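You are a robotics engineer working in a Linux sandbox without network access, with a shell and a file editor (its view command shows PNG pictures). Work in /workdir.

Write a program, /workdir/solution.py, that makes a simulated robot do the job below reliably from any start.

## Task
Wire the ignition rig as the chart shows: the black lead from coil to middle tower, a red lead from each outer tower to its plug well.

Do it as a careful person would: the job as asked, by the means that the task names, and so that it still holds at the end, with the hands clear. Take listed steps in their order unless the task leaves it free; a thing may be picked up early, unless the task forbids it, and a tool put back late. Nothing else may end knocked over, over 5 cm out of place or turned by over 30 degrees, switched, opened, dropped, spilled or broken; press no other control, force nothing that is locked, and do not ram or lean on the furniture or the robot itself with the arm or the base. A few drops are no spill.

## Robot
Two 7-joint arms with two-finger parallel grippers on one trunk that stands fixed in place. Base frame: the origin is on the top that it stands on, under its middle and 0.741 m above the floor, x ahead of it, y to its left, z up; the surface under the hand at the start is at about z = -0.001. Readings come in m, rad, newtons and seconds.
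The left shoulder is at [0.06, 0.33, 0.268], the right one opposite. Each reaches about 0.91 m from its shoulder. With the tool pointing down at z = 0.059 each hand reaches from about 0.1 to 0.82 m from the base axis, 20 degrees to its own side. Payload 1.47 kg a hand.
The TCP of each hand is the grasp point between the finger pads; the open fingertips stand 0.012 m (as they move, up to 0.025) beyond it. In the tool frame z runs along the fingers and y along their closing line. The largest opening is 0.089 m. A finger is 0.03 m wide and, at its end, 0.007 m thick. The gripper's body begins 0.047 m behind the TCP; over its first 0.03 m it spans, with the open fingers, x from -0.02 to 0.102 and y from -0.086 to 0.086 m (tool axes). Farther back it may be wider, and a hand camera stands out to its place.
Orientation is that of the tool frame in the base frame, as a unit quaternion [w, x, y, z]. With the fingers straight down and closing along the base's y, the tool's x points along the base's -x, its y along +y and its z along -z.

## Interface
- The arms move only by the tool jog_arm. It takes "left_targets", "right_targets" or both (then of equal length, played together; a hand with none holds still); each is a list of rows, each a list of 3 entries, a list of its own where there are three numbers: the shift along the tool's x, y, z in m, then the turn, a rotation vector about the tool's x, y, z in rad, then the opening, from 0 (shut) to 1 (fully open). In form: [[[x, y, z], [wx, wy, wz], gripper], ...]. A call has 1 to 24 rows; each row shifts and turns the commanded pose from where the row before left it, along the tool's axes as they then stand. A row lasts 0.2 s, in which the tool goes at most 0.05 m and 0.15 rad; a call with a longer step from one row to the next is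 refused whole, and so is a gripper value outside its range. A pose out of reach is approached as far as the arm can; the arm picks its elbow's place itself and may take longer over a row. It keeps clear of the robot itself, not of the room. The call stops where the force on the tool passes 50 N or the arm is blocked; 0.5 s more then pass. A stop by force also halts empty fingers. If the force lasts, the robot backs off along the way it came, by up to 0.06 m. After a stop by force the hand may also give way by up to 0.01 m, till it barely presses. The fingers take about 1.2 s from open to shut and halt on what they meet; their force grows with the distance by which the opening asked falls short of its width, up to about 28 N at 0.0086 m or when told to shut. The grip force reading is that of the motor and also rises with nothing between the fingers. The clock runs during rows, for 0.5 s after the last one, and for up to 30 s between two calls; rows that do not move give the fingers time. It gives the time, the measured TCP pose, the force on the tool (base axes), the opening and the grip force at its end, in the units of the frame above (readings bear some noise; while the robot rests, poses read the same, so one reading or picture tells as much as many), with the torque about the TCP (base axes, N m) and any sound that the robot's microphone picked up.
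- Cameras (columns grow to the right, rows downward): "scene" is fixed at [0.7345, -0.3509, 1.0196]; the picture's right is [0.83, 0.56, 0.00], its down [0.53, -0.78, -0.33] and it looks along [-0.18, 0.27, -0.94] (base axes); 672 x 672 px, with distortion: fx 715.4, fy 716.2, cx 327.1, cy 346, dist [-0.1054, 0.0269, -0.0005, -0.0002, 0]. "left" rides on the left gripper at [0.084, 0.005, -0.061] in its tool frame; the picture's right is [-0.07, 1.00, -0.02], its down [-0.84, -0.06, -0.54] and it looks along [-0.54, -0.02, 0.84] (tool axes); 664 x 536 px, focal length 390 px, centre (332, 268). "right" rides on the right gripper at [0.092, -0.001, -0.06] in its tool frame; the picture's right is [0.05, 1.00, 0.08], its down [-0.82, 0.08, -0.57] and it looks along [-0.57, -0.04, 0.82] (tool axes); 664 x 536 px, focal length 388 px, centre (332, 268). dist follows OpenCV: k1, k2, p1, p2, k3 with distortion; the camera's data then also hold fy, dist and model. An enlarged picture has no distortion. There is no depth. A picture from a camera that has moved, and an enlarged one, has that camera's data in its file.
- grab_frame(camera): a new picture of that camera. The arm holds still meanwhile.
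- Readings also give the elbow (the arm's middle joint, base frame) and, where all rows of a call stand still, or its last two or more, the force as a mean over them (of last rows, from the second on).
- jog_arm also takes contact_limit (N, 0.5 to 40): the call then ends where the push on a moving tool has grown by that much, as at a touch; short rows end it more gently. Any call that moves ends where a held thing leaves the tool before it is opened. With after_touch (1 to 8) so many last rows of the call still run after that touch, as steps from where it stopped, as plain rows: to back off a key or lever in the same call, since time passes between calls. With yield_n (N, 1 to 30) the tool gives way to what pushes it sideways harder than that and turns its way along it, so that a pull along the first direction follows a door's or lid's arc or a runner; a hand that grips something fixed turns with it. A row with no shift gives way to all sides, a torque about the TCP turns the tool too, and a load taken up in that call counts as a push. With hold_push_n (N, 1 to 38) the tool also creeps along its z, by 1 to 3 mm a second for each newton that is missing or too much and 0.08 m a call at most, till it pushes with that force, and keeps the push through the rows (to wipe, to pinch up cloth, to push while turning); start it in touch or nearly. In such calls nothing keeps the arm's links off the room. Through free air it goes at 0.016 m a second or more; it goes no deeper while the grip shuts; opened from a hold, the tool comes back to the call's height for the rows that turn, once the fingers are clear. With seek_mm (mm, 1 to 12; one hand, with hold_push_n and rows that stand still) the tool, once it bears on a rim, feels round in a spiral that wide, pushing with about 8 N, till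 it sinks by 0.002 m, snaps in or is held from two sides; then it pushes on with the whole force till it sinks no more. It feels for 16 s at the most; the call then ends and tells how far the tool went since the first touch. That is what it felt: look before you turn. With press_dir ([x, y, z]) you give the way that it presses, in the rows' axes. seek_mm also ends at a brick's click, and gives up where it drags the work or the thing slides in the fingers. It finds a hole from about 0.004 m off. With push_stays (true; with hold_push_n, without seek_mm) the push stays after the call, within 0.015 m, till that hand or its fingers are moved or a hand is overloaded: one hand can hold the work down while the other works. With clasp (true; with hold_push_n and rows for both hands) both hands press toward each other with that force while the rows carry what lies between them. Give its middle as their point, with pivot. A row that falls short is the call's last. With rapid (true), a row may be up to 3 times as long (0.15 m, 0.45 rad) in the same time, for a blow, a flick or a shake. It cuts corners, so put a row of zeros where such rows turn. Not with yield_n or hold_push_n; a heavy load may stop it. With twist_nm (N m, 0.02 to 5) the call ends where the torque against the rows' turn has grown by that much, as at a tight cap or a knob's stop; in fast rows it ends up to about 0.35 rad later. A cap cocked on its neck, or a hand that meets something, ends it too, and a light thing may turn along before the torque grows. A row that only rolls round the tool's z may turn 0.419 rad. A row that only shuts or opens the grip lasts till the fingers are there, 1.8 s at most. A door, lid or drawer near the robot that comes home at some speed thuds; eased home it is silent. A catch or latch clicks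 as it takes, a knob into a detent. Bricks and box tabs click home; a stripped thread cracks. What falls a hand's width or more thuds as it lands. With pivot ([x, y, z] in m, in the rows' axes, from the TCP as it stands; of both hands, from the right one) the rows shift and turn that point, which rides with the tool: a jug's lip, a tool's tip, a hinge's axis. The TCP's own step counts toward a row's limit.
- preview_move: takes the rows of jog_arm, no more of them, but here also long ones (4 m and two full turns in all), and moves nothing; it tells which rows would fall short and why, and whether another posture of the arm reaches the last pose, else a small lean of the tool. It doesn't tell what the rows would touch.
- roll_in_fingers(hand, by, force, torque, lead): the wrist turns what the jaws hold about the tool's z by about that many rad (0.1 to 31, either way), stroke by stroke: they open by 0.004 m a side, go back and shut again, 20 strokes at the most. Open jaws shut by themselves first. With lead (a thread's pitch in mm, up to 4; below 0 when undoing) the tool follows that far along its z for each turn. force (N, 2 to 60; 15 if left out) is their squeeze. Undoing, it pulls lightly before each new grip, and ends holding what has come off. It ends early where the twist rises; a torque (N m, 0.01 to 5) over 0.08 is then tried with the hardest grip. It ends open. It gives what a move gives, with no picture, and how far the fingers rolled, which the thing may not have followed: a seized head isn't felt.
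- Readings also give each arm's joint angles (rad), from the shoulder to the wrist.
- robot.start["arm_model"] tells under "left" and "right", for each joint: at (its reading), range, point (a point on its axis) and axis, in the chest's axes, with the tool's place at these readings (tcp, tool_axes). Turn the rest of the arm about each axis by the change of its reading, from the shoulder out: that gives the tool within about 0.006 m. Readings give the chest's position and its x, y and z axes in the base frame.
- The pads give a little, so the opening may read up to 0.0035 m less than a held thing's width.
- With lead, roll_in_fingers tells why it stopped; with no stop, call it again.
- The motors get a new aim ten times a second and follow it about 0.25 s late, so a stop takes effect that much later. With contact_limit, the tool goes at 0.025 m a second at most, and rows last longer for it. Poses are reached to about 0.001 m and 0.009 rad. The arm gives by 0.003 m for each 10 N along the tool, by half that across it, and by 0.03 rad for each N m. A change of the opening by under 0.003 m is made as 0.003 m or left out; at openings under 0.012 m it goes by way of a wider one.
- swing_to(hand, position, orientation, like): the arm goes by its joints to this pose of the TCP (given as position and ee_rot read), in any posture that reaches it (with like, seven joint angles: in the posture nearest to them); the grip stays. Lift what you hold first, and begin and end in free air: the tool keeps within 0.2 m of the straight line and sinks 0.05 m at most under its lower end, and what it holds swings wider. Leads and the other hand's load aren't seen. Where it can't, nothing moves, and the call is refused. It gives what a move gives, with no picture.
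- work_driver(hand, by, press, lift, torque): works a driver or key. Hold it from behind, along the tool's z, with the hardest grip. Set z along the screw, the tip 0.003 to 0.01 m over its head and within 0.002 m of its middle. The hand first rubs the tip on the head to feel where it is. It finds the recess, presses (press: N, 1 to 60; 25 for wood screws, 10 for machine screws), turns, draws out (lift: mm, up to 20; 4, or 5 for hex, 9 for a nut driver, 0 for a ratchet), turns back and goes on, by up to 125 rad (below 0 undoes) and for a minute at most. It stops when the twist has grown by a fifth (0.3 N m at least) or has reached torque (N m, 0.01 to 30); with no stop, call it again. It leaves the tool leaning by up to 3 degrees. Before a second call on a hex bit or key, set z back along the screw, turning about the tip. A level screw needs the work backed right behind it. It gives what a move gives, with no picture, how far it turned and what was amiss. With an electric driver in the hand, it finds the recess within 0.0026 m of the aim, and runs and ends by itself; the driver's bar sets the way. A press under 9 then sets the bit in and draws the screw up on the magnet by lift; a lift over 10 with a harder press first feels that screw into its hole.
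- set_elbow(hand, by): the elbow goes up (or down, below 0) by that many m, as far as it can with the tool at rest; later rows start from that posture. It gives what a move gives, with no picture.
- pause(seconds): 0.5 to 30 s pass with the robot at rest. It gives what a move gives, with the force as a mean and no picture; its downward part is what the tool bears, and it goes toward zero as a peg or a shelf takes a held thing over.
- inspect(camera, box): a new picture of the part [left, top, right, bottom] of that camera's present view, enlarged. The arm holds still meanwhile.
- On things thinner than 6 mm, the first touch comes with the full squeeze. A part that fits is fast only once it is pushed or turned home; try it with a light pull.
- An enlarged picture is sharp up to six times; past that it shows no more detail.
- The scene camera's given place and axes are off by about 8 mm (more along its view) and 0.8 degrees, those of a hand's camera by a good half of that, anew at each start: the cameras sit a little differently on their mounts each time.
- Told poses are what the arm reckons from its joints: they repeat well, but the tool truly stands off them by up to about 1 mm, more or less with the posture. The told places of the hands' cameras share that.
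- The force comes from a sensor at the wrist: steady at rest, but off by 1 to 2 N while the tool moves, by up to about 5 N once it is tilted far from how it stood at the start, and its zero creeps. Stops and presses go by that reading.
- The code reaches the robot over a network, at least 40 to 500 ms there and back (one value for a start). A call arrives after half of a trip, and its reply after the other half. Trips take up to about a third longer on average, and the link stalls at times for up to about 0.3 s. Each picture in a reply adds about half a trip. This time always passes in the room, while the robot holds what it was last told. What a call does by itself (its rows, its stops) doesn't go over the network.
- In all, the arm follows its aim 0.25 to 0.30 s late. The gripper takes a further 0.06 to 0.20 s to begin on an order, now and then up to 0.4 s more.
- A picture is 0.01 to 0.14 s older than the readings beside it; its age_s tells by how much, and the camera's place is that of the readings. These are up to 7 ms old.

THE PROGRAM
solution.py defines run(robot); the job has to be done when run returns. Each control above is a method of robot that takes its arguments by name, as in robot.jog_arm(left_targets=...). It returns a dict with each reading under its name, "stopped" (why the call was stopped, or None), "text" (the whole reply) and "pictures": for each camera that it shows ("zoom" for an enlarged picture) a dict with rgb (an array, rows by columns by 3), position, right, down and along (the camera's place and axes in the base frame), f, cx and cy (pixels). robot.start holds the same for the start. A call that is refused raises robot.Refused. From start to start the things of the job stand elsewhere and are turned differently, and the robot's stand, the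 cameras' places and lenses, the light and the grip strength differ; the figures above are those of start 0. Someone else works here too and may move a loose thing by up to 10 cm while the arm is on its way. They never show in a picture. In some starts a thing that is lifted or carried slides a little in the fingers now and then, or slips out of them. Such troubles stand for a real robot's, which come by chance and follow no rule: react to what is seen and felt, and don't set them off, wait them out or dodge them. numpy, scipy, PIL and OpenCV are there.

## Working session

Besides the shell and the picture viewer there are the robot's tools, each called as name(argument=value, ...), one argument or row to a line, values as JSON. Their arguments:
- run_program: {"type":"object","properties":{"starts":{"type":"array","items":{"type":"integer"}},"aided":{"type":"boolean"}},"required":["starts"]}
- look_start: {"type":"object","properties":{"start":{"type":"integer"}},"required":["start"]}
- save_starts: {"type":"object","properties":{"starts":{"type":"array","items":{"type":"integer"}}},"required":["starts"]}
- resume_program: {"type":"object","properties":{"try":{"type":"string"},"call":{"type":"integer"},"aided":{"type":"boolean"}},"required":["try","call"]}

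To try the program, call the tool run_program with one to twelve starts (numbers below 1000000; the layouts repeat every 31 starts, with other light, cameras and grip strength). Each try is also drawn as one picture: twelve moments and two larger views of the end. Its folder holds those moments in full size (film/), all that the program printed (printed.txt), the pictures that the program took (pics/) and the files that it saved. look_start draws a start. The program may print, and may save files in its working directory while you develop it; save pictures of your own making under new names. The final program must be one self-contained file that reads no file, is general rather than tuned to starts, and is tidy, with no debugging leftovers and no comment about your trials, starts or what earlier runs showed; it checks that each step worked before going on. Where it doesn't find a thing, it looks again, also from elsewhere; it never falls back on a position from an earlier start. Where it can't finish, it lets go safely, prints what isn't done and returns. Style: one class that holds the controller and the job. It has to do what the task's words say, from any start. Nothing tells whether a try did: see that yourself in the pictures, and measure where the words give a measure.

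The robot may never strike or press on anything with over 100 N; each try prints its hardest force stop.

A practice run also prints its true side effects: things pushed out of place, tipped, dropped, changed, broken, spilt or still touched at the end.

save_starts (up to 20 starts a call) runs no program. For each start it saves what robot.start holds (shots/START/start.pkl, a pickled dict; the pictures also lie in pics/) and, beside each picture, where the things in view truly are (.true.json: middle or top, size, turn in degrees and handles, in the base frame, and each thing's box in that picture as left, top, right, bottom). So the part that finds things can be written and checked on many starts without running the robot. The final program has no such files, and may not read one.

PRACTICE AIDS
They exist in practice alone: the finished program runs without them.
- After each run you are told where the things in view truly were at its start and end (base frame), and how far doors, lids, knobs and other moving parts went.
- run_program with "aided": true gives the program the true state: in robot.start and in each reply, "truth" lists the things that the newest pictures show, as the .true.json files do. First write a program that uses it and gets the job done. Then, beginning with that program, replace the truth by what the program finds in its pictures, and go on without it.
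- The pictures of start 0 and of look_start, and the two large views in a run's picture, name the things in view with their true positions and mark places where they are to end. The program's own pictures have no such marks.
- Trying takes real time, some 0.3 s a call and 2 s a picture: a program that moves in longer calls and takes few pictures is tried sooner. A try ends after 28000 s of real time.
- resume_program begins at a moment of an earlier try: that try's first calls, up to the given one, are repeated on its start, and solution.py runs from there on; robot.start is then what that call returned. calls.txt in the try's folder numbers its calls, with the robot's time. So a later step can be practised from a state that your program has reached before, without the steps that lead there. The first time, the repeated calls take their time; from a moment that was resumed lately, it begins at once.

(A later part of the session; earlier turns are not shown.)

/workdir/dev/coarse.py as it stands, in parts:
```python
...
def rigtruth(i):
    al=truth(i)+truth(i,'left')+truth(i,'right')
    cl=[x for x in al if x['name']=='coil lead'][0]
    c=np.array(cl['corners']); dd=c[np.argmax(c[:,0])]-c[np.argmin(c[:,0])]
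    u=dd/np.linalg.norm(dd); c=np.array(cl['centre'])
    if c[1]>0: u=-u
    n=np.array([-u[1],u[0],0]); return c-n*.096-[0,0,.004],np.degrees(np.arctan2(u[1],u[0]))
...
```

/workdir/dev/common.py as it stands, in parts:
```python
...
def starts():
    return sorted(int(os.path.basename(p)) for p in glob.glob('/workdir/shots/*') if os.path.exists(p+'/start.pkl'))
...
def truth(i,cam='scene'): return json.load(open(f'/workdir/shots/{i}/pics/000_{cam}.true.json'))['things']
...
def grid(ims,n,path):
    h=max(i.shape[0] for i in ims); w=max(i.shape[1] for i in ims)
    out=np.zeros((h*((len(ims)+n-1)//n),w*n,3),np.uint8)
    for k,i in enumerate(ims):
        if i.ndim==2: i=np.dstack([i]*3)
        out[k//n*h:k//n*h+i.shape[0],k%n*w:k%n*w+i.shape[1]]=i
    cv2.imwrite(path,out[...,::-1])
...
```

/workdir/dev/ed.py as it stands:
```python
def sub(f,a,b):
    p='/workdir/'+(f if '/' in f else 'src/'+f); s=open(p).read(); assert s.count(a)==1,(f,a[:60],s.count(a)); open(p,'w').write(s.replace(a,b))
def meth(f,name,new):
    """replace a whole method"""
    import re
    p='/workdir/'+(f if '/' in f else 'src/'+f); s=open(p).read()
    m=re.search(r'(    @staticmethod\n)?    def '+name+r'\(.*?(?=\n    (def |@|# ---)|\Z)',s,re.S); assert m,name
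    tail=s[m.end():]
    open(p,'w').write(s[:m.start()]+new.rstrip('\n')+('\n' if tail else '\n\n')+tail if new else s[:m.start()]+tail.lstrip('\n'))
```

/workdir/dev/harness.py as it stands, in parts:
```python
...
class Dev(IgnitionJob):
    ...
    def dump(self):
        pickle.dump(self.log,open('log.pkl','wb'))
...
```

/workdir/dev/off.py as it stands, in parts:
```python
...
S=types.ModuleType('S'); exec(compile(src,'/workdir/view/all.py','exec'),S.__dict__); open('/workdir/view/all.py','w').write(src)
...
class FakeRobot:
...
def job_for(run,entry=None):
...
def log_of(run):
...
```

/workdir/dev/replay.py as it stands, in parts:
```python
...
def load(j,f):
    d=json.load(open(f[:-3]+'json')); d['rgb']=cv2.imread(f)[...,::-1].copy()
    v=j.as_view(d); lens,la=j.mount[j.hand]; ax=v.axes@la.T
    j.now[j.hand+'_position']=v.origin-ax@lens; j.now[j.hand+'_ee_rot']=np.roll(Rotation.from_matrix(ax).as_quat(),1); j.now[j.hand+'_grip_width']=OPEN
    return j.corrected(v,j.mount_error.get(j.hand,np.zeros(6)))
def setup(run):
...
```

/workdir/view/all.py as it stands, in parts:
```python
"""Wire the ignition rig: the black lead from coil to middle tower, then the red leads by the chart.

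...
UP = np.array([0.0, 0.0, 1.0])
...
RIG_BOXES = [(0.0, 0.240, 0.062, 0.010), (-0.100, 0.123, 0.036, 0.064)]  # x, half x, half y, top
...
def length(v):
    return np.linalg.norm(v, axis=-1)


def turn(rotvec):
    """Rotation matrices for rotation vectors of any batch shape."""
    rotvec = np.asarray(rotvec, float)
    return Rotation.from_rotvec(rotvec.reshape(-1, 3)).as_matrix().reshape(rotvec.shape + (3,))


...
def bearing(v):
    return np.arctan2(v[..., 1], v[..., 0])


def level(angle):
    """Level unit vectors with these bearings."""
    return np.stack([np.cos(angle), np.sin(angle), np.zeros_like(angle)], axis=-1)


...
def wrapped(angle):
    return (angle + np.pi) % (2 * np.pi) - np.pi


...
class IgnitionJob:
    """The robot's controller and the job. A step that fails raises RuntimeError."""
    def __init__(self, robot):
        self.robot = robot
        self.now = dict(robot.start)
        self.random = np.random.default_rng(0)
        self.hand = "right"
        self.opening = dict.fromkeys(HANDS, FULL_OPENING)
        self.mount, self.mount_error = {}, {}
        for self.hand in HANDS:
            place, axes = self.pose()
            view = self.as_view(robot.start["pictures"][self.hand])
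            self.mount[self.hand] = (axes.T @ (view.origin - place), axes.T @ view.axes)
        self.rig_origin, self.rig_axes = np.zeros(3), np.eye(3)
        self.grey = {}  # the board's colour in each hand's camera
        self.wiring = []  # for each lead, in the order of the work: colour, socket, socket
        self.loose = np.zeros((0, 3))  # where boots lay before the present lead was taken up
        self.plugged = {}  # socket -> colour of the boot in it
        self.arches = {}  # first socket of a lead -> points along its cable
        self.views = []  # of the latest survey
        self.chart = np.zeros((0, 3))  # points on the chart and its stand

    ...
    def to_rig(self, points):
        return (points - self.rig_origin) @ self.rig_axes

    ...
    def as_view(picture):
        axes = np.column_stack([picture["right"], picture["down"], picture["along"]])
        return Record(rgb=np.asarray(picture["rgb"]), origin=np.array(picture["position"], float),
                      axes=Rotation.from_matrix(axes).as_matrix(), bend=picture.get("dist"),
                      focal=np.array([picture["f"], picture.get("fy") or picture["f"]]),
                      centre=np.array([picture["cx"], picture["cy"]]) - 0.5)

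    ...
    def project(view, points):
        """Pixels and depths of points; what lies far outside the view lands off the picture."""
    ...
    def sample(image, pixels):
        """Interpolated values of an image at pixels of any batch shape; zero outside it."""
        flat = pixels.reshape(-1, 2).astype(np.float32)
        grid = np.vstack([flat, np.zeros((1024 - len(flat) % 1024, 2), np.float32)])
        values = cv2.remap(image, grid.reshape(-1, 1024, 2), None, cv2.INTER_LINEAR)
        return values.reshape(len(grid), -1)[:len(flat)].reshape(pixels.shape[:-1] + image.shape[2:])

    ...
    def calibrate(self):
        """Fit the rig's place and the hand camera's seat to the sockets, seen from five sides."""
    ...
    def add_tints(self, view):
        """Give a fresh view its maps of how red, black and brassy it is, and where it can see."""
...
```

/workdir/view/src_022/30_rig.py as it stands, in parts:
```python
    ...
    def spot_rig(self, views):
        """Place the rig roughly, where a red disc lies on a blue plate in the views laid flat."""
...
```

```bash
cd /workdir/dev && cat > surveys.py <<'E'
"""iterate over (run, call, job with views) for saved surveys"""
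from replay import *
def surveys(run,every=1):
    if os.path.exists(f'/workdir/runs/{run}/log.pkl'):
        L=[l for l in log_of(run) if 'pic' in l]; n=0
        for i,l in enumerate(L[:-3]):
            if l['tag']=='survey' and L[i-1]['tag']!='survey' and all(x['tag']=='survey' for x in L[i:i+4]):
                n+=1
                if n%every: continue
                j=job_for(run,l); 
                if 'o0' not in locals():
                    j0=job_for(run,next(x for x in L if x['tag']=='survey')); o0,a0=j0.rig_origin,j0.rig_axes
                j.rig_origin,j.rig_axes=o0,a0
                j.views=[j.add_tints(load(j,x['file'])) for x in L[i:i+4]]
                yield l['call'],j
    else:
        j,V,first=setup(run)
        Z=[json.load(open(v[2][:-3]+'json'))['position'][2] for v in V]
        s0=next(i for i in range(7,len(V)) if Z[i]>0.49 and Z[i-1]<.36)
        c=f'/workdir/runs/{run}/calib.pkl'
        if not os.path.exists(c):
            it=iter(V[s0-5:s0]); j.look=lambda *a: load(j,next(it)[2]); assert j.calibrate()
            pickle.dump((j.rig_origin,j.rig_axes,j.mount_error,j.grey),open(c,'wb'))
        n=0
        for i in range(s0,len(V)-3):
            if (i==s0 or V[i-1][1]=='zoom') and all(v[1]!='zoom' for v in V[i:i+4]):
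                n+=1
                if n%every: continue
                j.rig_origin,j.rig_axes,j.mount_error,j.grey=pickle.load(open(c,'rb'))
                j.views=[j.add_tints(load(j,v[2])) for v in V[i:i+4]]
                yield V[i][0],j
E
cat > /tmp/t.py <<'E'
from surveys import *
ims=[]
for run,want in(('022_start100',260),('022_start100',749),('021_start26',None)):
  for c,j in surveys(run):
    if want in(None,c):
        for v in j.views[:2]:
            r,g,b=cv2.split(np.log(v.smooth+10)); t=np.uint8(np.clip((b-r)*200+60,0,255))
            ims+=[v.rgb[60:400],t[60:400]]
        break
ims=[cv2.resize(i,None,fx=.6,fy=.6,interpolation=cv2.INTER_AREA) for i in ims]
common.grid(ims,4,'/workdir/view/m.png')
E
PYTHONPATH=. OMP_NUM_THREADS=1 python /tmp/t.py
```

```text
Traceback (most recent call last):
  File "/tmp/t.py", line 1, in <module>
    from surveys import *
  File "/workdir/dev/surveys.py", line 2, in <module>
    from replay import *
  File "/workdir/dev/replay.py", line 2, in <module>
    from off import *
  File "/workdir/dev/off.py", line 2, in <module>
    import sys, glob, pickle, os, types, numpy as np, cv2
ModuleNotFoundError: No module named 'cv2'
```

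View /workdir/view/m.png

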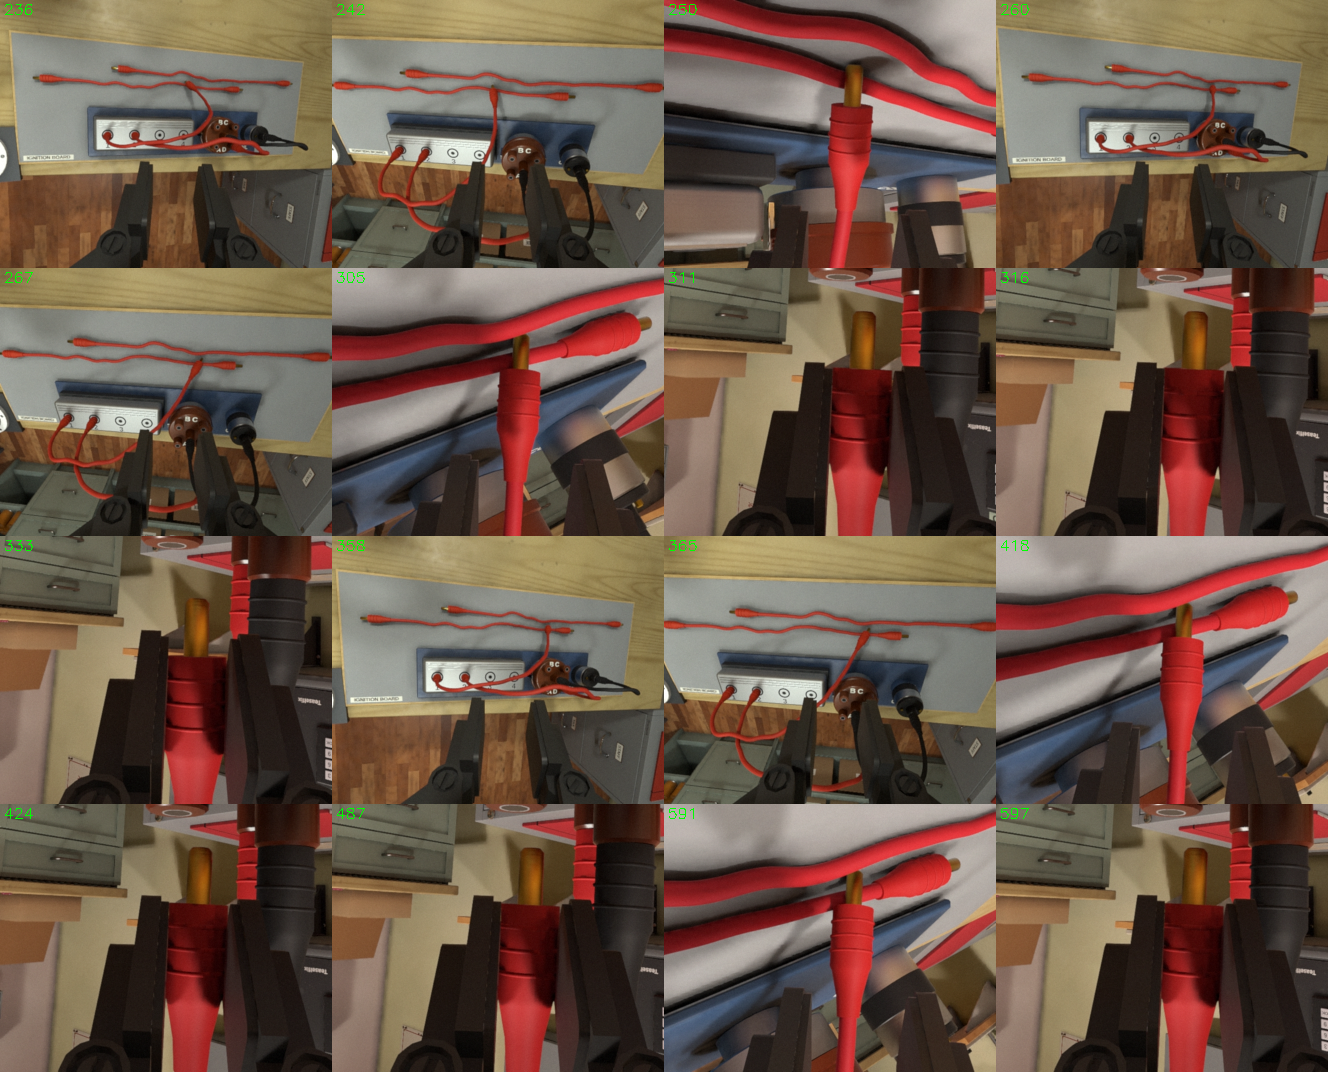

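```bash
cd /workdir/dev && cp /tmp/t.py t_blue.py && OMP_NUM_THREADS=1 python t_blue.py
```

```text
(no output)
```

View /workdir/view/m.png

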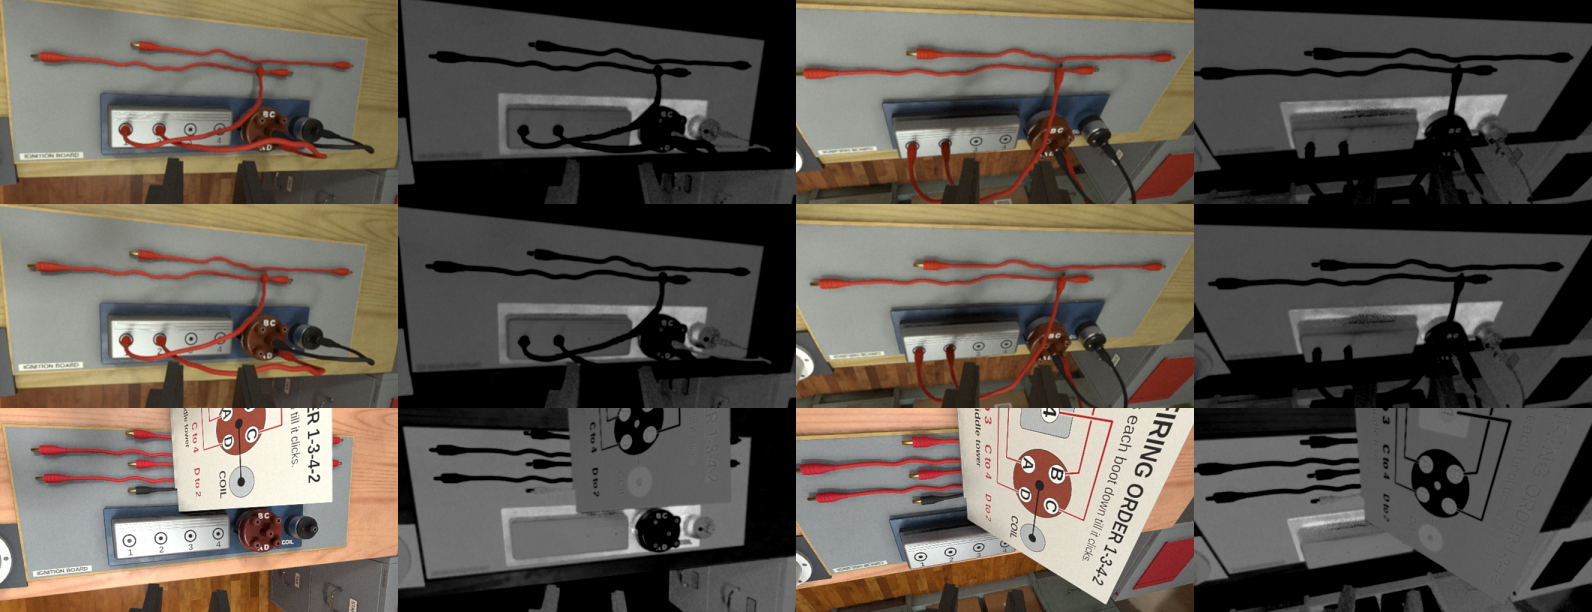

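```bash
cd /workdir/dev && cat > /tmp/e3.py <<'E'
import sys; sys.path.insert(0,'/workdir/dev')
from ed import *
meth('30_rig.py','follow_rig','''    def plate_contrast(self, poses, gap):
        """For poses (x, y, z, yaw) of the rig, how much bluer the survey is inside its plate's rim."""
        _, half_x, half_y, top = RIG_BOXES[0]
        outward = np.repeat(level(np.arange(4) * np.pi / 2), 40, axis=0)
        along = np.cross(UP, outward) * np.tile(np.linspace(-0.9, 0.9, 40), 4)[:, None]
        rim, contrast = (outward + along) * [half_x, half_y, 0], 0
        for view, way in itertools.product(self.views, (-1, 1)):
            is_far = ((self.to_rig(view.origin) - rim) * outward).sum(1, keepdims=True) < 0
            points = (rim + top * is_far * UP + way * gap * outward) @ turn(-poses[:, 3:] * UP)
            colours = self.sample(view.smooth, self.project(view, points + poses[:, None, :3])[0]) + 10
            contrast -= way * np.clip(colours[..., 2] / colours[..., 0], 1.08, 1.4).mean(1)
        return contrast

    def follow_rig(self):
        """Take the rig's frame along if its plate clearly fits the survey better elsewhere."""
        known = np.r_[self.rig_origin, bearing(self.rig_axes[:, 0])]
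        self.spot_rig(self.views)
        yaw = known[3] + wrapped(2 * (bearing(self.rig_axes[:, 0]) - known[3])) / 2
        best = [known, np.r_[self.rig_origin[:2], known[2], yaw]] * 200
        self.rig_origin, self.rig_axes = known[:3], turn(known[3] * UP)
        for gap in (0.008, 0.004, 0.002, 0.001, 0.001):
            trials = self.random.normal(best, gap * np.array([0.5, 0.5, 0, 2.5]), (400, 4))
            best = trials[self.plate_contrast(trials, gap).argmax()]
        before, after = self.plate_contrast(np.array([known, best]), 0.003)
        self.dbg = before, after, best
        if after > 1.3 * before:
            self.rig_origin, self.rig_axes = best[:3], turn(best[3] * UP)
''')
E
python /tmp/e3.py; cat > t_follow.py <<'E'
from surveys import *
for run in sys.argv[1:]:
    R=[]
    for c,j in surveys(run,2):
        o,a=j.rig_origin.copy(),bearing(j.rig_axes[:,0])
        j.follow_rig(); b,af,best=j.dbg
        e=np.r_[((best[:3]-o)@turn(a*UP))[:2]*1e3,wrapped(best[3]-a)*200]
        rat=[]
        for d in([.005,0,0],[0,.005,0],[0,0,.025]):
            j.rig_origin,j.rig_axes=o,turn(a*UP)
            rat.append(af/max(1e-3,j.plate_contrast(np.r_[o+j.rig_axes@[d[0],d[1],0],a+d[2]][None],.003)[0]))
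        j.rig_origin,j.rig_axes=o+[*np.random.normal(0,.05,2),0],turn((a+np.random.normal(0,.15))*UP)
        j.follow_rig(); e2=length(j.rig_origin-o)*1e3+200*abs(wrapped(bearing(j.rig_axes[:,0])-a))
        R.append([*e,af,af/b,*rat,e2])
    R=np.array(R); np.set_printoptions(precision=2)
    print(run[4:],'err',R[:,:3].mean(0).round(1),abs(R[:,:3]).max(0).round(1),'after %.2f ratio %.2f'%(R[:,3].min(),R[:,4].max()),'5mm',R[:,5:8].min(0),'moved',R[:,8].round(0).astype(int),flush=True)
E
export OMP_NUM_THREADS=1; (python t_follow.py $(cd ../runs; ls -d 022_start* | grep -v -e 105 -e 109) > /tmp/a.txt 2>&1 &  python t_follow.py $(cd ../runs; ls -d 021_start*) > /tmp/b.txt 2>&1; wait); cat /tmp/a.txt /tmp/b.txt
```

```text
start100 err [ 0.9 -1.   0.8] [2.2 1.3 1.3] after 0.53 ratio 1.09 5mm [1.46 1.55 1.12] moved [477 565  58  63  60   3   2]
start101 err [ 0.1 -1.2  1. ] [0.3 2.2 1.6] after 0.53 ratio 1.05 5mm [1.73 1.47 1.14] moved [2 2 2 2 2]
start102 err [ 0.9 -1.1  1.5] [1.2 1.9 2.3] after 0.42 ratio 1.17 5mm [1.17 1.65 1.19] moved [2 1 3 4 3 1]
start103 err [-1.4 -2.4  1.4] [1.6 4.3 2.5] after 0.49 ratio 1.06 5mm [2.67 1.38 1.06] moved [2 2 5 4 5]
start104 err [-1.3 -1.6  0.8] [1.6 3.2 2.9] after 0.43 ratio 0.95 5mm [1.75 1.28 0.97] moved [2 4 4 2 4]
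start106 err [-1.6 -1.9  1.5] [2.7 2.8 2.2] after 0.42 ratio 1.00 5mm [1.83 1.39 0.95] moved [4 3 5 4 5]
start107 err [-0.3  0.7  0.1] [0.6 0.8 0.2] after 0.42 ratio 0.98 5mm [1.91 1.62 1.11] moved [1 2 1 1 1]
start108 err [-0.4 -0.5  0.6] [1.5 0.7 0.8] after 0.48 ratio 1.02 5mm [1.81 1.47 1.09] moved [1 2 2 2 2 2]
start110 err [-0.8 -3.3  0.5] [0.9 4.7 1.9] after 0.40 ratio 1.02 5mm [1.62 1.37 1.03] moved [2 4 5 2 2]
start111 err [-0.7 -3.1  0.9] [2.7 3.6 2.3] after 0.33 ratio 1.15 5mm [1.4  1.55 1.15] moved [5 5 5 4 4]
start26 err [ 0.3 -4.4  0.4] [0.7 7.1 1.2] after 0.18 ratio 1.15 5mm [1.92 1.8  1.06] moved [7 7 7]
start27 err [-1.2 -1.3  1. ] [1.4 2.6 2.6] after 0.41 ratio 1.16 5mm [1.91 1.41 1.07] moved [2 2 4 2 2 2]
start62 err [-1.  -2.8  1.3] [1.3 3.  1.8] after 0.42 ratio 1.18 5mm [1.88 1.63 1.16] moved [4 5 4 5 5]
start63 err [-1.1 -1.   0.3] [1.7 4.2 0.6] after 0.42 ratio 0.97 5mm [1.61 1.27 1.01] moved [2 1 1 1 1 1]
start64 err [-1.1 -1.9  1.1] [1.2 2.2 1.2] after 0.58 ratio 1.08 5mm [2.37 1.56 1.17] moved [2 3 2 4 3]
start65 err [-1.8 -2.7  1.5] [2.1 3.8 2.1] after 0.53 ratio 1.12 5mm [2.36 1.59 1.15] moved [4 5 6 4 5 4]
start67 err [-1.6 -2.   1.3] [1.9 2.4 1.8] after 0.45 ratio 1.07 5mm [2.03 1.58 1.13] moved [3 3 5 4 4]
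start68 err [-2.5 -2.8  1.2] [2.7 4.3 2.1] after 0.49 ratio 1.18 5mm [2.81 1.67 1.12] moved [4 5 4 5 6]
start69 err [-2.  -3.4  1.8] [2.2 4.6 2.2] after 0.43 ratio 1.12 5mm [2.25 1.48 1.09] moved [6 6 6 6 6]
start70 err [-1.1 -0.   0.3] [1.6 0.5 0.6] after 0.49 ratio 1.04 5mm [2.23 1.49 1.12] moved [2 1 2 2 1 1 1 2]
start71 err [-1.1 -0.6  0.6] [1.3 0.8 0.8] after 0.55 ratio 1.03 5mm [1.99 1.43 1.11] moved [1 2 2 2 2 2]
start72 err [-3.9 -2.7  1.1] [4.  3.1 1.9] after 0.30 ratio 1.58 5mm [2.31 1.57 1.18] moved [6 6 7 8 6 6]
```

```bash
cd /workdir/dev && cat > /tmp/e3.py <<'E'
import sys; sys.path.insert(0,'/workdir/dev')
from ed import *
meth('30_rig.py','plate_contrast','''    def plate_contrast(self, poses, gap):
        """For poses (x, y, z, yaw) of the rig: how much bluer and darker it is inside the plate's rim."""
        _, half_x, half_y, top = RIG_BOXES[0]
        outward = np.repeat(level(np.arange(4) * np.pi / 2), 40, axis=0)
        along = np.cross(UP, outward) * np.tile(np.linspace(-0.9, 0.9, 40), 4)[:, None]
        rim, contrast = (outward + along) * [half_x, half_y, 0], 0
        for view, way in itertools.product(self.views, (-1, 1)):
            is_far = ((self.to_rig(view.origin) - rim) * outward).sum(1, keepdims=True) < 0
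            points = (rim + top * is_far * UP + way * gap * outward) @ turn(-poses[:, 3:] * UP)
            r, _, b = self.sample(view.smooth, self.project(view, points + poses[:, None, :3])[0]).T + 10
            contrast += way * np.mean([-np.clip(b / r, 1.08, 1.4), np.clip(r / 400, 0.15, 0.4)], axis=1)
        return contrast
''')
meth('30_rig.py','follow_rig','''    def follow_rig(self):
        """Take the rig's frame along if its plate clearly fits the survey better elsewhere."""
        best = known = np.r_[self.rig_origin, bearing(self.rig_axes[:, 0])]
        for reach, count in [(0.11, 4000), (0.03, 800), (0.012, 400), (0.005, 400), (0.002, 400)]:
            trials = best + reach * self.random.uniform(-1, 1, (count, 4)) * [1, 1, 0, 3]
            trials[0] = best
            best = trials[self.plate_contrast(trials, min(reach / 2, 0.012)).sum(0).argmax()]
        before, after = self.plate_contrast(np.array([known, best]), 0.003).T
        self.dbg = before, after, best
        if (after > 1.25 * before).all() and length((best - known) * [1, 1, 0, 0.2]) > 0.005:
            self.rig_origin, self.rig_axes = best[:3], turn(best[3] * UP)
''')
E
python /tmp/e3.py; cat > t_follow.py <<'E'
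from surveys import *
import time
for run in sys.argv[1:]:
    R=[]
    for c,j in surveys(run,2):
        o,a=j.rig_origin.copy(),bearing(j.rig_axes[:,0]); t=time.time()
        j.follow_rig(); b,af,best=j.dbg; t=time.time()-t
        e=np.r_[((best[:3]-o)@turn(a*UP))[:2]*1e3,wrapped(best[3]-a)*200]
        rat=[]
        for d in([.007,0,0],[0,.007,0],[0,0,.035]):
            j.rig_origin,j.rig_axes=o,turn(a*UP)
            rat.append((af/np.maximum(1e-3,j.plate_contrast(np.r_[o+j.rig_axes@[d[0],d[1],0],a+d[2]][None],.003)[:,0])).min())
        j.rig_origin,j.rig_axes=o+[*np.random.uniform(-.08,.08,2),0],turn((a+np.random.normal(0,.12))*UP)
        j.follow_rig(); e2=length(np.r_[(j.rig_origin-o)*1e3,200*abs(wrapped(bearing(j.rig_axes[:,0])-a))])
        R.append([*e,af.min(),(af/b).min(),*rat,e2])
    R=np.array(R); np.set_printoptions(precision=2)
    print(run[9:],'err',R[:,:3].mean(0).round(1),abs(R[:,:3]).max(0).round(1),'after %.2f ratio %.2f'%(R[:,3].min(),R[:,4].max()),'7mm',R[:,5:8].min(0),'moved',R[:,8].round(0).astype(int),'%.1f'%t,flush=True)
E
export OMP_NUM_THREADS=1; (python t_follow.py $(cd ../runs; ls -d 022_start* | grep -v -e 105 -e 109) > /tmp/a.txt 2>&1 &  python t_follow.py $(cd ../runs; ls -d 021_start*) > /tmp/b.txt 2>&1; wait); cat /tmp/a.txt /tmp/b.txt
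```

```text
100 err [ 0.8 -0.5  0.6] [1.9 1.  1.2] after 0.28 ratio 1.01 7mm [1.55 1.51 1.23] moved [1 1 1 1 1 2 1] 0.4
101 err [ 0.3 -0.7  0.8] [0.5 1.5 1.3] after 0.25 ratio 0.99 7mm [1.52 1.23 1.16] moved [2 1 1 1 2] 0.4
102 err [ 1.9  0.3 -0.1] [2.7 0.9 1. ] after 0.29 ratio 1.13 7mm [1.43 1.48 1.36] moved [2 2 3 2 2 2] 0.4
103 err [-0.9 -0.6  0.5] [1.2 2.5 2.2] after 0.30 ratio 1.05 7mm [1.92 1.41 1.13] moved [1 1 1 1 1] 0.4
104 err [0.6 0.3 0.4] [1.5 0.6 0.8] after 0.35 ratio 0.97 7mm [2.09 1.22 1.19] moved [1 1 1 1 1] 0.5
106 err [ 0.9 -0.6  0.3] [1.2 1.  0.6] after 0.29 ratio 0.95 7mm [1.78 1.38 1.07] moved [3 1 1 2 1] 0.5
107 err [-0.1  0.7  0.1] [0.6 0.9 0.5] after 0.31 ratio 0.99 7mm [1.81 1.31 1.22] moved [1 1 1 1 1] 0.5
108 err [-0.3  0.   0.5] [1.3 0.5 1.3] after 0.29 ratio 1.01 7mm [1.83 1.26 1.19] moved [1 1 1 1 1 1] 0.5
110 err [-0.5 -0.4  0.3] [0.7 0.8 0.5] after 0.29 ratio 0.97 7mm [1.53 1.32 1.24] moved [1 1 2 3 1] 0.4
111 err [ 0.9 -0.9  0.1] [1.8 2.  0.6] after 0.29 ratio 0.99 7mm [1.67 1.49 1.15] moved [1 1 3 2 2] 0.4
26 err [0.4 0.6 0.1] [0.6 1.1 0.5] after 0.17 ratio 0.99 7mm [2.02 1.29 1.11] moved [7 1 1] 0.4
27 err [-1.  -0.6  0.5] [1.1 2.7 2. ] after 0.20 ratio 1.04 7mm [1.47 1.27 1.  ] moved [1 1 1 1 1 1] 0.4
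62 err [ 0.3 -2.3  0.9] [1.2 2.6 1.7] after 0.27 ratio 0.96 7mm [1.59 1.48 1.19] moved [2 3 3 2 2] 0.4
63 err [-0.1 -0.1  0.2] [1.4 0.5 0.5] after 0.35 ratio 0.98 7mm [1.92 1.35 1.19] moved [2 1 1 2 0 2] 0.4
64 err [-0.9 -1.2  0.7] [1.1 1.8 1. ] after 0.31 ratio 0.99 7mm [1.68 1.57 1.24] moved [1 2 1 2 1] 0.4
65 err [-1.5 -1.3  0.5] [2.1 1.9 2.2] after 0.26 ratio 1.08 7mm [1.75 1.59 1.18] moved [1 2 2 2 2 1] 0.4
67 err [-0.5 -0.9  0.5] [1.  1.8 1.1] after 0.25 ratio 1.01 7mm [1.72 1.12 1.09] moved [1 1 2 1 1] 0.5
68 err [-2.1 -1.1  0.2] [2.5 1.6 0.4] after 0.35 ratio 1.03 7mm [1.85 1.8  1.28] moved [2 3 2 3 3] 0.4
69 err [-1.4 -1.7  1.5] [1.8 2.4 2.6] after 0.30 ratio 1.03 7mm [1.77 1.43 1.15] moved [2 1 3 1 2] 0.5
70 err [-0.4  0.2  0. ] [1.2 0.7 0.4] after 0.30 ratio 1.02 7mm [1.78 1.42 1.25] moved [1 1 1 1 0 1 1 0] 0.5
71 err [-0.5 -0.3  0.3] [0.9 0.5 0.6] after 0.31 ratio 1.01 7mm [1.81 1.32 1.22] moved [0 0 1 1 1 1] 0.5
72 err [-1.2 -1.3 -0.5] [3.6 2.7 1.3] after 0.26 ratio 1.04 7mm [1.44 1.67 1.21] moved [2 2 1 1 4 4] 0.5
```

```bash
cd /workdir/dev && python - <<'E'
from ed import *
sub('30_rig.py','        self.dbg = before, after, best\n','')
sub('30_rig.py','after > 1.25 * before','after > 1.2 * before')
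E
ls ../shots | sort -n | tr '\n' ' '
```

```text
0 1 2 3 5 6 7 8 9 10 11 12 13 14 15 16 17 18 19 20 21 22 23 25 26 27 28 29 30 100 101 102 103 104 106 107 108 110 111 
```

save_starts(
  starts=[200,201,202,203,204,205,206,207,208,209,210,211,212,213,214,215,216,217,218,219],
)

```text
shots/200: start.pkl, pics/000_scene.true.json, pics/000_right.true.json, pics/000_left.true.json
shots/201: start.pkl, pics/000_scene.true.json, pics/000_right.true.json, pics/000_left.true.json
shots/202: start.pkl, pics/000_scene.true.json, pics/000_right.true.json, pics/000_left.true.json
shots/203: start.pkl, pics/000_scene.true.json, pics/000_right.true.json, pics/000_left.true.json
shots/204: start.pkl, pics/000_scene.true.json, pics/000_right.true.json, pics/000_left.true.json
shots/205: start.pkl, pics/000_scene.true.json, pics/000_right.true.json, pics/000_left.true.json
shots/206: start.pkl, pics/000_scene.true.json, pics/000_right.true.json, pics/000_left.true.json
shots/207: start.pkl, pics/000_scene.true.json, pics/000_right.true.json, pics/000_left.true.json
shots/208: start.pkl, pics/000_scene.true.json, pics/000_right.true.json, pics/000_left.true.json
shots/209: start.pkl, pics/000_scene.true.json, pics/000_right.true.json, pics/000_left.true.json
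start 210: the simulator could not run this start; take another
shots/211: start.pkl, pics/000_scene.true.json, pics/000_right.true.json, pics/000_left.true.json
shots/212: start.pkl, pics/000_scene.true.json, pics/000_right.true.json, pics/000_left.true.json
shots/213: start.pkl, pics/000_scene.true.json, pics/000_right.true.json, pics/000_left.true.json
shots/214: start.pkl, pics/000_scene.true.json, pics/000_right.true.json, pics/000_left.true.json
shots/215: start.pkl, pics/000_scene.true.json, pics/000_right.true.json, pics/000_left.true.json
shots/216: start.pkl, pics/000_scene.true.json, pics/000_right.true.json, pics/000_left.true.json
shots/217: start.pkl, pics/000_scene.true.json, pics/000_right.true.json, pics/000_left.true.json
shots/218: start.pkl, pics/000_scene.true.json, pics/000_right.true.json, pics/000_left.true.json
shots/219: start.pkl, pics/000_scene.true.json, pics/000_right.true.json, pics/000_left.true.json
```

save_starts(
  starts=[220,221,222,223,224,225,226,227,228,229,230,231,232,233,234,235,236,237,238,239],
)

```text
start 220: the simulator could not run this start; take another
shots/221: start.pkl, pics/000_scene.true.json, pics/000_right.true.json, pics/000_left.true.json
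shots/222: start.pkl, pics/000_scene.true.json, pics/000_right.true.json, pics/000_left.true.json
shots/223: start.pkl, pics/000_scene.true.json, pics/000_right.true.json, pics/000_left.true.json
shots/224: start.pkl, pics/000_scene.true.json, pics/000_right.true.json, pics/000_left.true.json
shots/225: start.pkl, pics/000_scene.true.json, pics/000_right.true.json, pics/000_left.true.json
shots/226: start.pkl, pics/000_scene.true.json, pics/000_right.true.json, pics/000_left.true.json
shots/227: start.pkl, pics/000_scene.true.json, pics/000_right.true.json, pics/000_left.true.json
shots/228: start.pkl, pics/000_scene.true.json, pics/000_right.true.json, pics/000_left.true.json
shots/229: start.pkl, pics/000_scene.true.json, pics/000_right.true.json, pics/000_left.true.json
start 230: the simulator could not run this start; take another
shots/231: start.pkl, pics/000_scene.true.json, pics/000_right.true.json, pics/000_left.true.json
shots/232: start.pkl, pics/000_scene.true.json, pics/000_right.true.json, pics/000_left.true.json
shots/233: start.pkl, pics/000_scene.true.json, pics/000_right.true.json, pics/000_left.true.json
shots/234: start.pkl, pics/000_scene.true.json, pics/000_right.true.json, pics/000_left.true.json
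shots/235: start.pkl, pics/000_scene.true.json, pics/000_right.true.json, pics/000_left.true.json
shots/236: start.pkl, pics/000_scene.true.json, pics/000_right.true.json, pics/000_left.true.json
shots/237: start.pkl, pics/000_scene.true.json, pics/000_right.true.json, pics/000_left.true.json
shots/238: start.pkl, pics/000_scene.true.json, pics/000_right.true.json, pics/000_left.true.json
shots/239: start.pkl, pics/000_scene.true.json, pics/000_right.true.json, pics/000_left.true.json
```

save_starts(
  starts=[240,241,242,243,244,245,246,247,248,249,250,251,252,253,254,255,256,257,258,259],
)

```text
shots/240: start.pkl, pics/000_scene.true.json, pics/000_right.true.json, pics/000_left.true.json
start 241: the simulator could not run this start; take another
shots/242: start.pkl, pics/000_scene.true.json, pics/000_right.true.json, pics/000_left.true.json
shots/243: start.pkl, pics/000_scene.true.json, pics/000_right.true.json, pics/000_left.true.json
shots/244: start.pkl, pics/000_scene.true.json, pics/000_right.true.json, pics/000_left.true.json
shots/245: start.pkl, pics/000_scene.true.json, pics/000_right.true.json, pics/000_left.true.json
shots/246: start.pkl, pics/000_scene.true.json, pics/000_right.true.json, pics/000_left.true.json
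shots/247: start.pkl, pics/000_scene.true.json, pics/000_right.true.json, pics/000_left.true.json
shots/248: start.pkl, pics/000_scene.true.json, pics/000_right.true.json, pics/000_left.true.json
shots/249: start.pkl, pics/000_scene.true.json, pics/000_right.true.json, pics/000_left.true.json
shots/250: start.pkl, pics/000_scene.true.json, pics/000_right.true.json, pics/000_left.true.json
start 251: the simulator could not run this start; take another
shots/252: start.pkl, pics/000_scene.true.json, pics/000_right.true.json, pics/000_left.true.json
start 253: the simulator could not run this start; take another
shots/254: start.pkl, pics/000_scene.true.json, pics/000_right.true.json, pics/000_left.true.json
shots/255: start.pkl, pics/000_scene.true.json, pics/000_right.true.json, pics/000_left.true.json
shots/256: start.pkl, pics/000_scene.true.json, pics/000_right.true.json, pics/000_left.true.json
shots/257: start.pkl, pics/000_scene.true.json, pics/000_right.true.json, pics/000_left.true.json
shots/258: start.pkl, pics/000_scene.true.json, pics/000_right.true.json, pics/000_left.true.json
shots/259: start.pkl, pics/000_scene.true.json, pics/000_right.true.json, pics/000_left.true.json
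```

```bash
cd /workdir/dev && cat > t_spot.py <<'E'
from off import *
ims=[]
for n in common.starts():
    if n<int(sys.argv[1]): continue
    st=common.load(n); T={t['name']:t for c in('scene','left','right') for t in common.truth(n,c)}
    j=S.IgnitionJob(FakeRobot(st)); j.spot_rig([j.as_view(p) for p in st['pictures'].values()])
    r=T.get('ignition rig'); c=T.get('ignition chart'); cl=T.get('coil lead')
    s='%d(%d) rig %s %d'%(n,n%31,(j.rig_origin[:2]*1e3).round().astype(int),np.degrees(bearing(j.rig_axes[:,0])))
    if r: s+=' err %d %d'%(length((j.rig_origin-r['centre'])[:2])*1e3,np.degrees(wrapped(bearing(j.rig_axes[:,0])-np.radians(r['yaw']))))
    elif cl: s+=' lead %s'%(j.to_rig(np.array(cl['centre']))[:2]*1e3).round().astype(int)
    if c:
        p=(j.to_rig(np.array(c['centre']))[:2]*1e3).round().astype(int)
        if abs(p[0])>60 or abs(p[1]-560)>40: s+=' CHART %s %d'%(p,c['yaw'])
    print(s,end='; ')
    im=cv2.resize(st['pictures']['scene']['rgb'],(168,168),interpolation=cv2.INTER_AREA); cv2.putText(im,str(n),(3,14),0,.5,(0,255,0),1); ims.append(im)
common.grid(ims,9,'/workdir/view/m.png')
E
OMP_NUM_THREADS=1 python t_spot.py 200
```

```text
200(14) rig [ 560 -270] 0 err 3 -2; 201(15) rig [ 575 -229] 6 err 4 0; 202(16) rig [ 545 -273] 2 err 9 0; 203(17) rig [520 242] 178 err 4 0; 204(18) rig [ 550 -219] 6 err 5 0; 205(19) rig [570 226] 174 lead [ 1 93]; 206(20) rig [575 305] 180 err 2 0; 207(21) rig [530 308] -178 err 6 -1; 208(22) rig [535 336] -176 err 6 0; 209(23) rig [564 213] 172 lead [ 1 87]; 211(25) rig [580 277] 178 err 10 0; 212(26) rig [ 540 -283] 2 err 4 0 CHART [  3 266] -87; 213(27) rig [ 555 -244] 6 err 15 0; 214(28) rig [ 545 -236] 4 err 9 0; 215(29) rig [530 255] 180 err 7 2; 216(30) rig [ 545 -260] 0 err 8 0; 217(0) rig [ 555 -214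] 6 err 9 0; 218(1) rig [ 540 -269] 6 err 8 0; 219(2) rig [540 214] 176 err 8 0; 221(4) rig [565 271] 174 err 4 -1; 222(5) rig [ 530 -334] -4 err 8 0; 223(6) rig [525 224] 176 err 5 0; 224(7) rig [ 540 -295] 0 err 4 2; 225(8) rig [ 505 -209] 6 err 8 0; 226(9) rig [555 300] 180 err 13 0; 227(10) rig [550 290] 180 err 7 0; 228(11) rig [ 540 -199] 6 err 13 0; 229(12) rig [ 526 -353] -8 err 1 0; 231(14) rig [ 565 -278] 2 err 6 0; 232(15) rig [ 565 -219] 6 lead [ 7 89]; 233(16) rig [ 545 -283] 2 err 0 0; 234(17) rig [520 249] 176 lead [ -5 100]; 235(18) rig [ 560 -219] 6 err 4 0; 236(19) rig [565 231] 174 err 4 0; 237(20) rig [570 315] 180 lead [ -4 103]; 238(21) rig [535 308] -178 lead [ 9 97]; 239(22) rig [540 326] -176 err 6 0; 240(23) rig [560 219] 176 lead [ 2 92]; 242(25) rig [580 282] 178 err 8 0; 243(26) rig [355 -35] -90 err 308 -93 CHART [-18 179] -87; 244(27) rig [ 550 -241] 4 err 14 -2; 245(28) rig [ 555 -246] 4 err 8 0; 246(29) rig [530 252] 178 err 7 0; 247(30) rig [ 555 -265] 0 err 6 0; 248(0) rig [ 560 -219] 6 err 5 0; 249(1) rig [ 545 -260] 0 err 6 -4; 250(2) rig [535 209] 176 err 2 0; 252(4) rig [560 274] 176 err 4 0; 254(6) rig [525 229] 176 err 1 0; 255(7) rig [ 535 -292] -1 err 4 0; 256(8) rig [ 515 -214] 6 err 3 0; 257(9) rig [560 315] 180 err 2 0; 258(10) rig [545 287] 178 err 5 -2; 259(11) rig [ 535 -209] 6 err 4 0; 
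```

View /workdir/view/m.png

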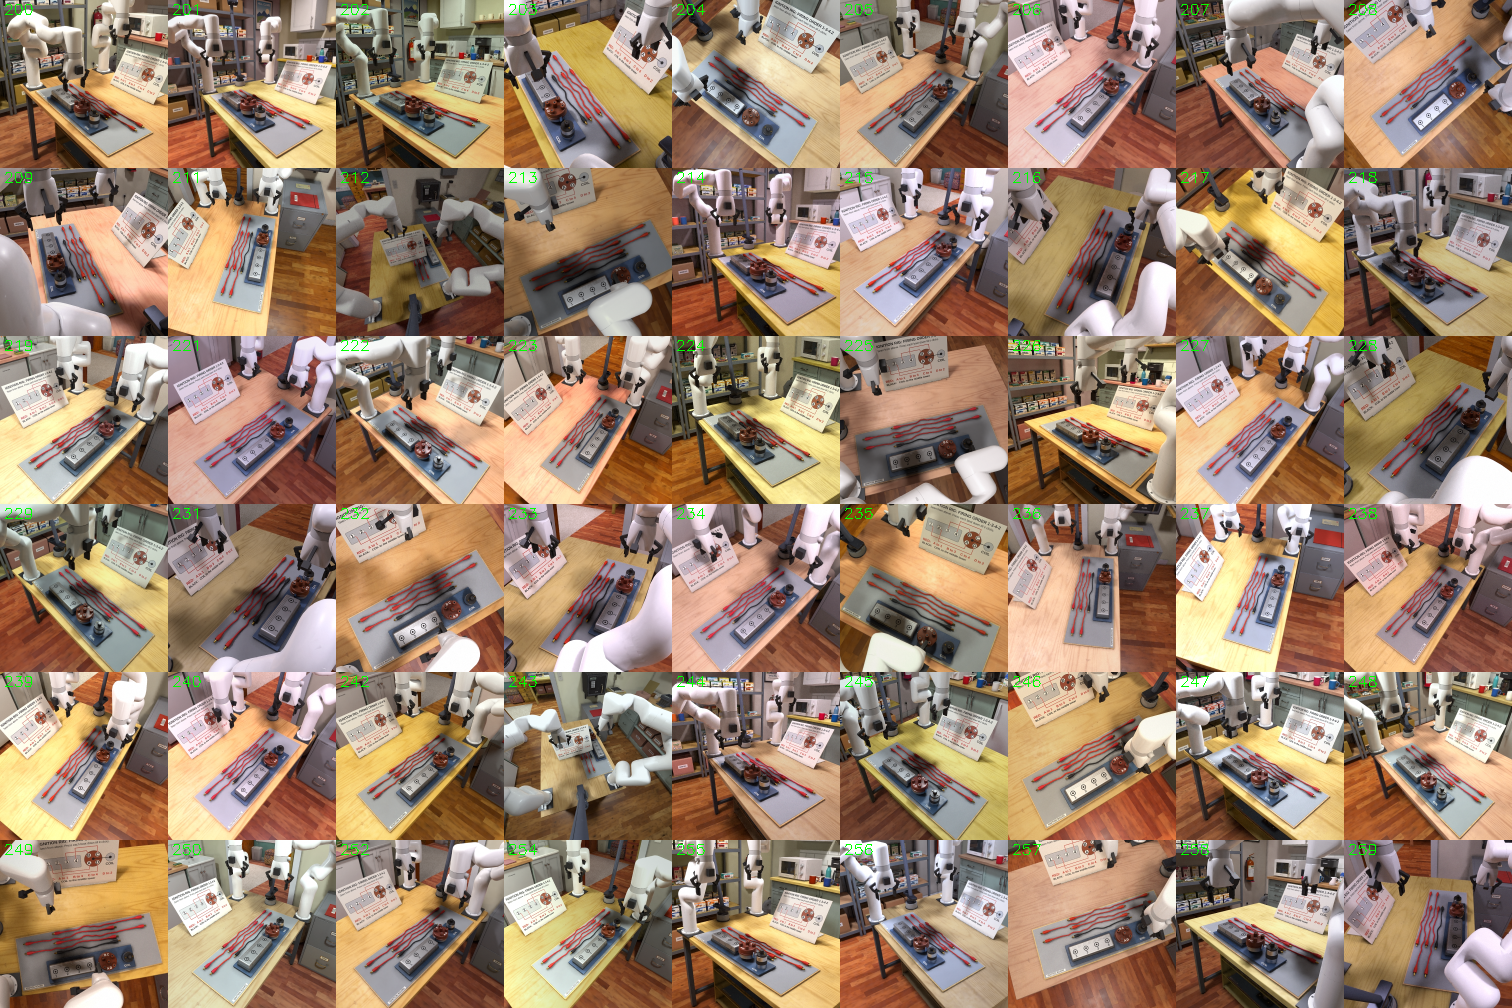

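```bash
cd /workdir/dev && python - <<'E'
import common,cv2
for n in(26,212,243,0,102):
    print(n,[{k:v for k,v in t.items() if k!='box'} for t in common.truth(n) if 'chart' in t['name'] or 'rig' in t['name']], common.load(n)['left_position'], common.load(n)['right_position'])
ims=[cv2.resize(common.load(n)['pictures'][c]['rgb'],None,fx=.72,fy=.72,interpolation=cv2.INTER_AREA) for n in(212,243) for c in('scene','left','right')]
common.grid(ims,3,'/workdir/view/m.png')
E
grep -h "chart" ../runs/0*_start26/say.txt | cut -c1-100
```

```text
26 [{'name': 'ignition rig', 'centre': [0.536, -0.285, 0.059], 'size': [0.48, 0.124, 0.112], 'yaw': 3.0, 'tilt': 0, 'foot_top_z': [0.003, 0.115]}] [0.3855, 0.0698, 0.2836] [0.4549, -0.3276, 0.2739]
212 [{'name': 'ignition chart', 'centre': [0.534, -0.017, 0.139], 'size': [0.42, 0.2, 0.265], 'yaw': -87.0, 'tilt': 4, 'foot_top_z': [-0.008, 0.286]}, {'name': 'ignition rig', 'centre': [0.536, -0.285, 0.059], 'size': [0.48, 0.124, 0.112], 'yaw': 3.0, 'tilt': 0, 'foot_top_z': [0.003, 0.115]}] [0.4624, 0.0205, 0.3557] [0.3464, -0.3074, 0.3475]
243 [{'name': 'ignition chart', 'centre': [0.534, -0.017, 0.139], 'size': [0.42, 0.2, 0.265], 'yaw': -87.0, 'tilt': 4, 'foot_top_z': [-0.008, 0.286]}, {'name': 'ignition rig', 'centre': [0.536, -0.285, 0.059], 'size': [0.48, 0.124, 0.112], 'yaw': 3.0, 'tilt': 0, 'foot_top_z': [0.003, 0.115]}] [0.3864, 0.0642, 0.2898] [0.3648, -0.2837, 0.3475]
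0 [{'name': 'ignition chart', 'centre': [0.469, 0.346, 0.131], 'size': [0.42, 0.2, 0.265], 'yaw': 6.0, 'tilt': 0, 'foot_top_z': [-0.001, 0.264]}] [0.3804, 0.0939, 0.3074] [0.331, -0.2096, 0.3563]
102 [{'name': 'ignition chart', 'centre': [0.541, -0.253, 0.126], 'size': [0.42, 0.2, 0.265], 'yaw': -180.0, 'tilt': 0, 'foot_top_z': [-0.007, 0.258]}] [0.4139, 0.4172, 0.3456] [0.4623, -0.0151, 0.3128]
[7 t=10 r=13 c=3] chart None
[10 t=15 r=20 c=4] chart ([-18, 209, 155], np.float64(-1.487016771525026))
[13 t=20 r=27 c=6] chart ([-9, 202, 148], np.float64(-1.4554364011687069))
[16 t=24 r=34 c=7] chart ([-16, 205, 152], np.float64(-1.4639171117852474))
[19 t=29 r=40 c=9] chart ([-11, 204, 149], np.float64(-1.4514663597478148))
[22 t=35 r=49 c=11] chart ([-20, 200, 140], np.float64(-1.5500029854551622))
[25 t=41 r=57 c=12] chart ([-11, 203, 149], np.float64(-1.4550169851099013))
[28 t=48 r=66 c=14] chart ([-21, 205, 137], np.float64(-1.5561854383587872))
[31 t=54 r=75 c=15] chart ([-11, 202, 149], np.float64(-1.4569472418198035))
[34 t=60 r=82 c=17] chart None
[37 t=66 r=90 c=19] chart ([-14, 208, 150], np.float64(-1.4718619208690669))
[40 t=70 r=97 c=20] chart ([-10, 203, 147], np.float64(-1.4443375996190775))
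[43 t=76 r=104 c=22] chart None
[46 t=81 r=111 c=23] chart ([-17, 205, 140], np.float64(-1.5354013057676088))
[49 t=88 r=119 c=25] chart ([-11, 203, 148], np.float64(-1.4579905054831428))
[49 t=88 r=119 c=25] FAILED the chart could not be read
[7 t=12 r=16 c=3] chart None
[10 t=18 r=27 c=5] chart ([-16, 204, 153], -1.46)
[13 t=23 r=35 c=7] chart ([-4, 202, 143], -1.44)
```

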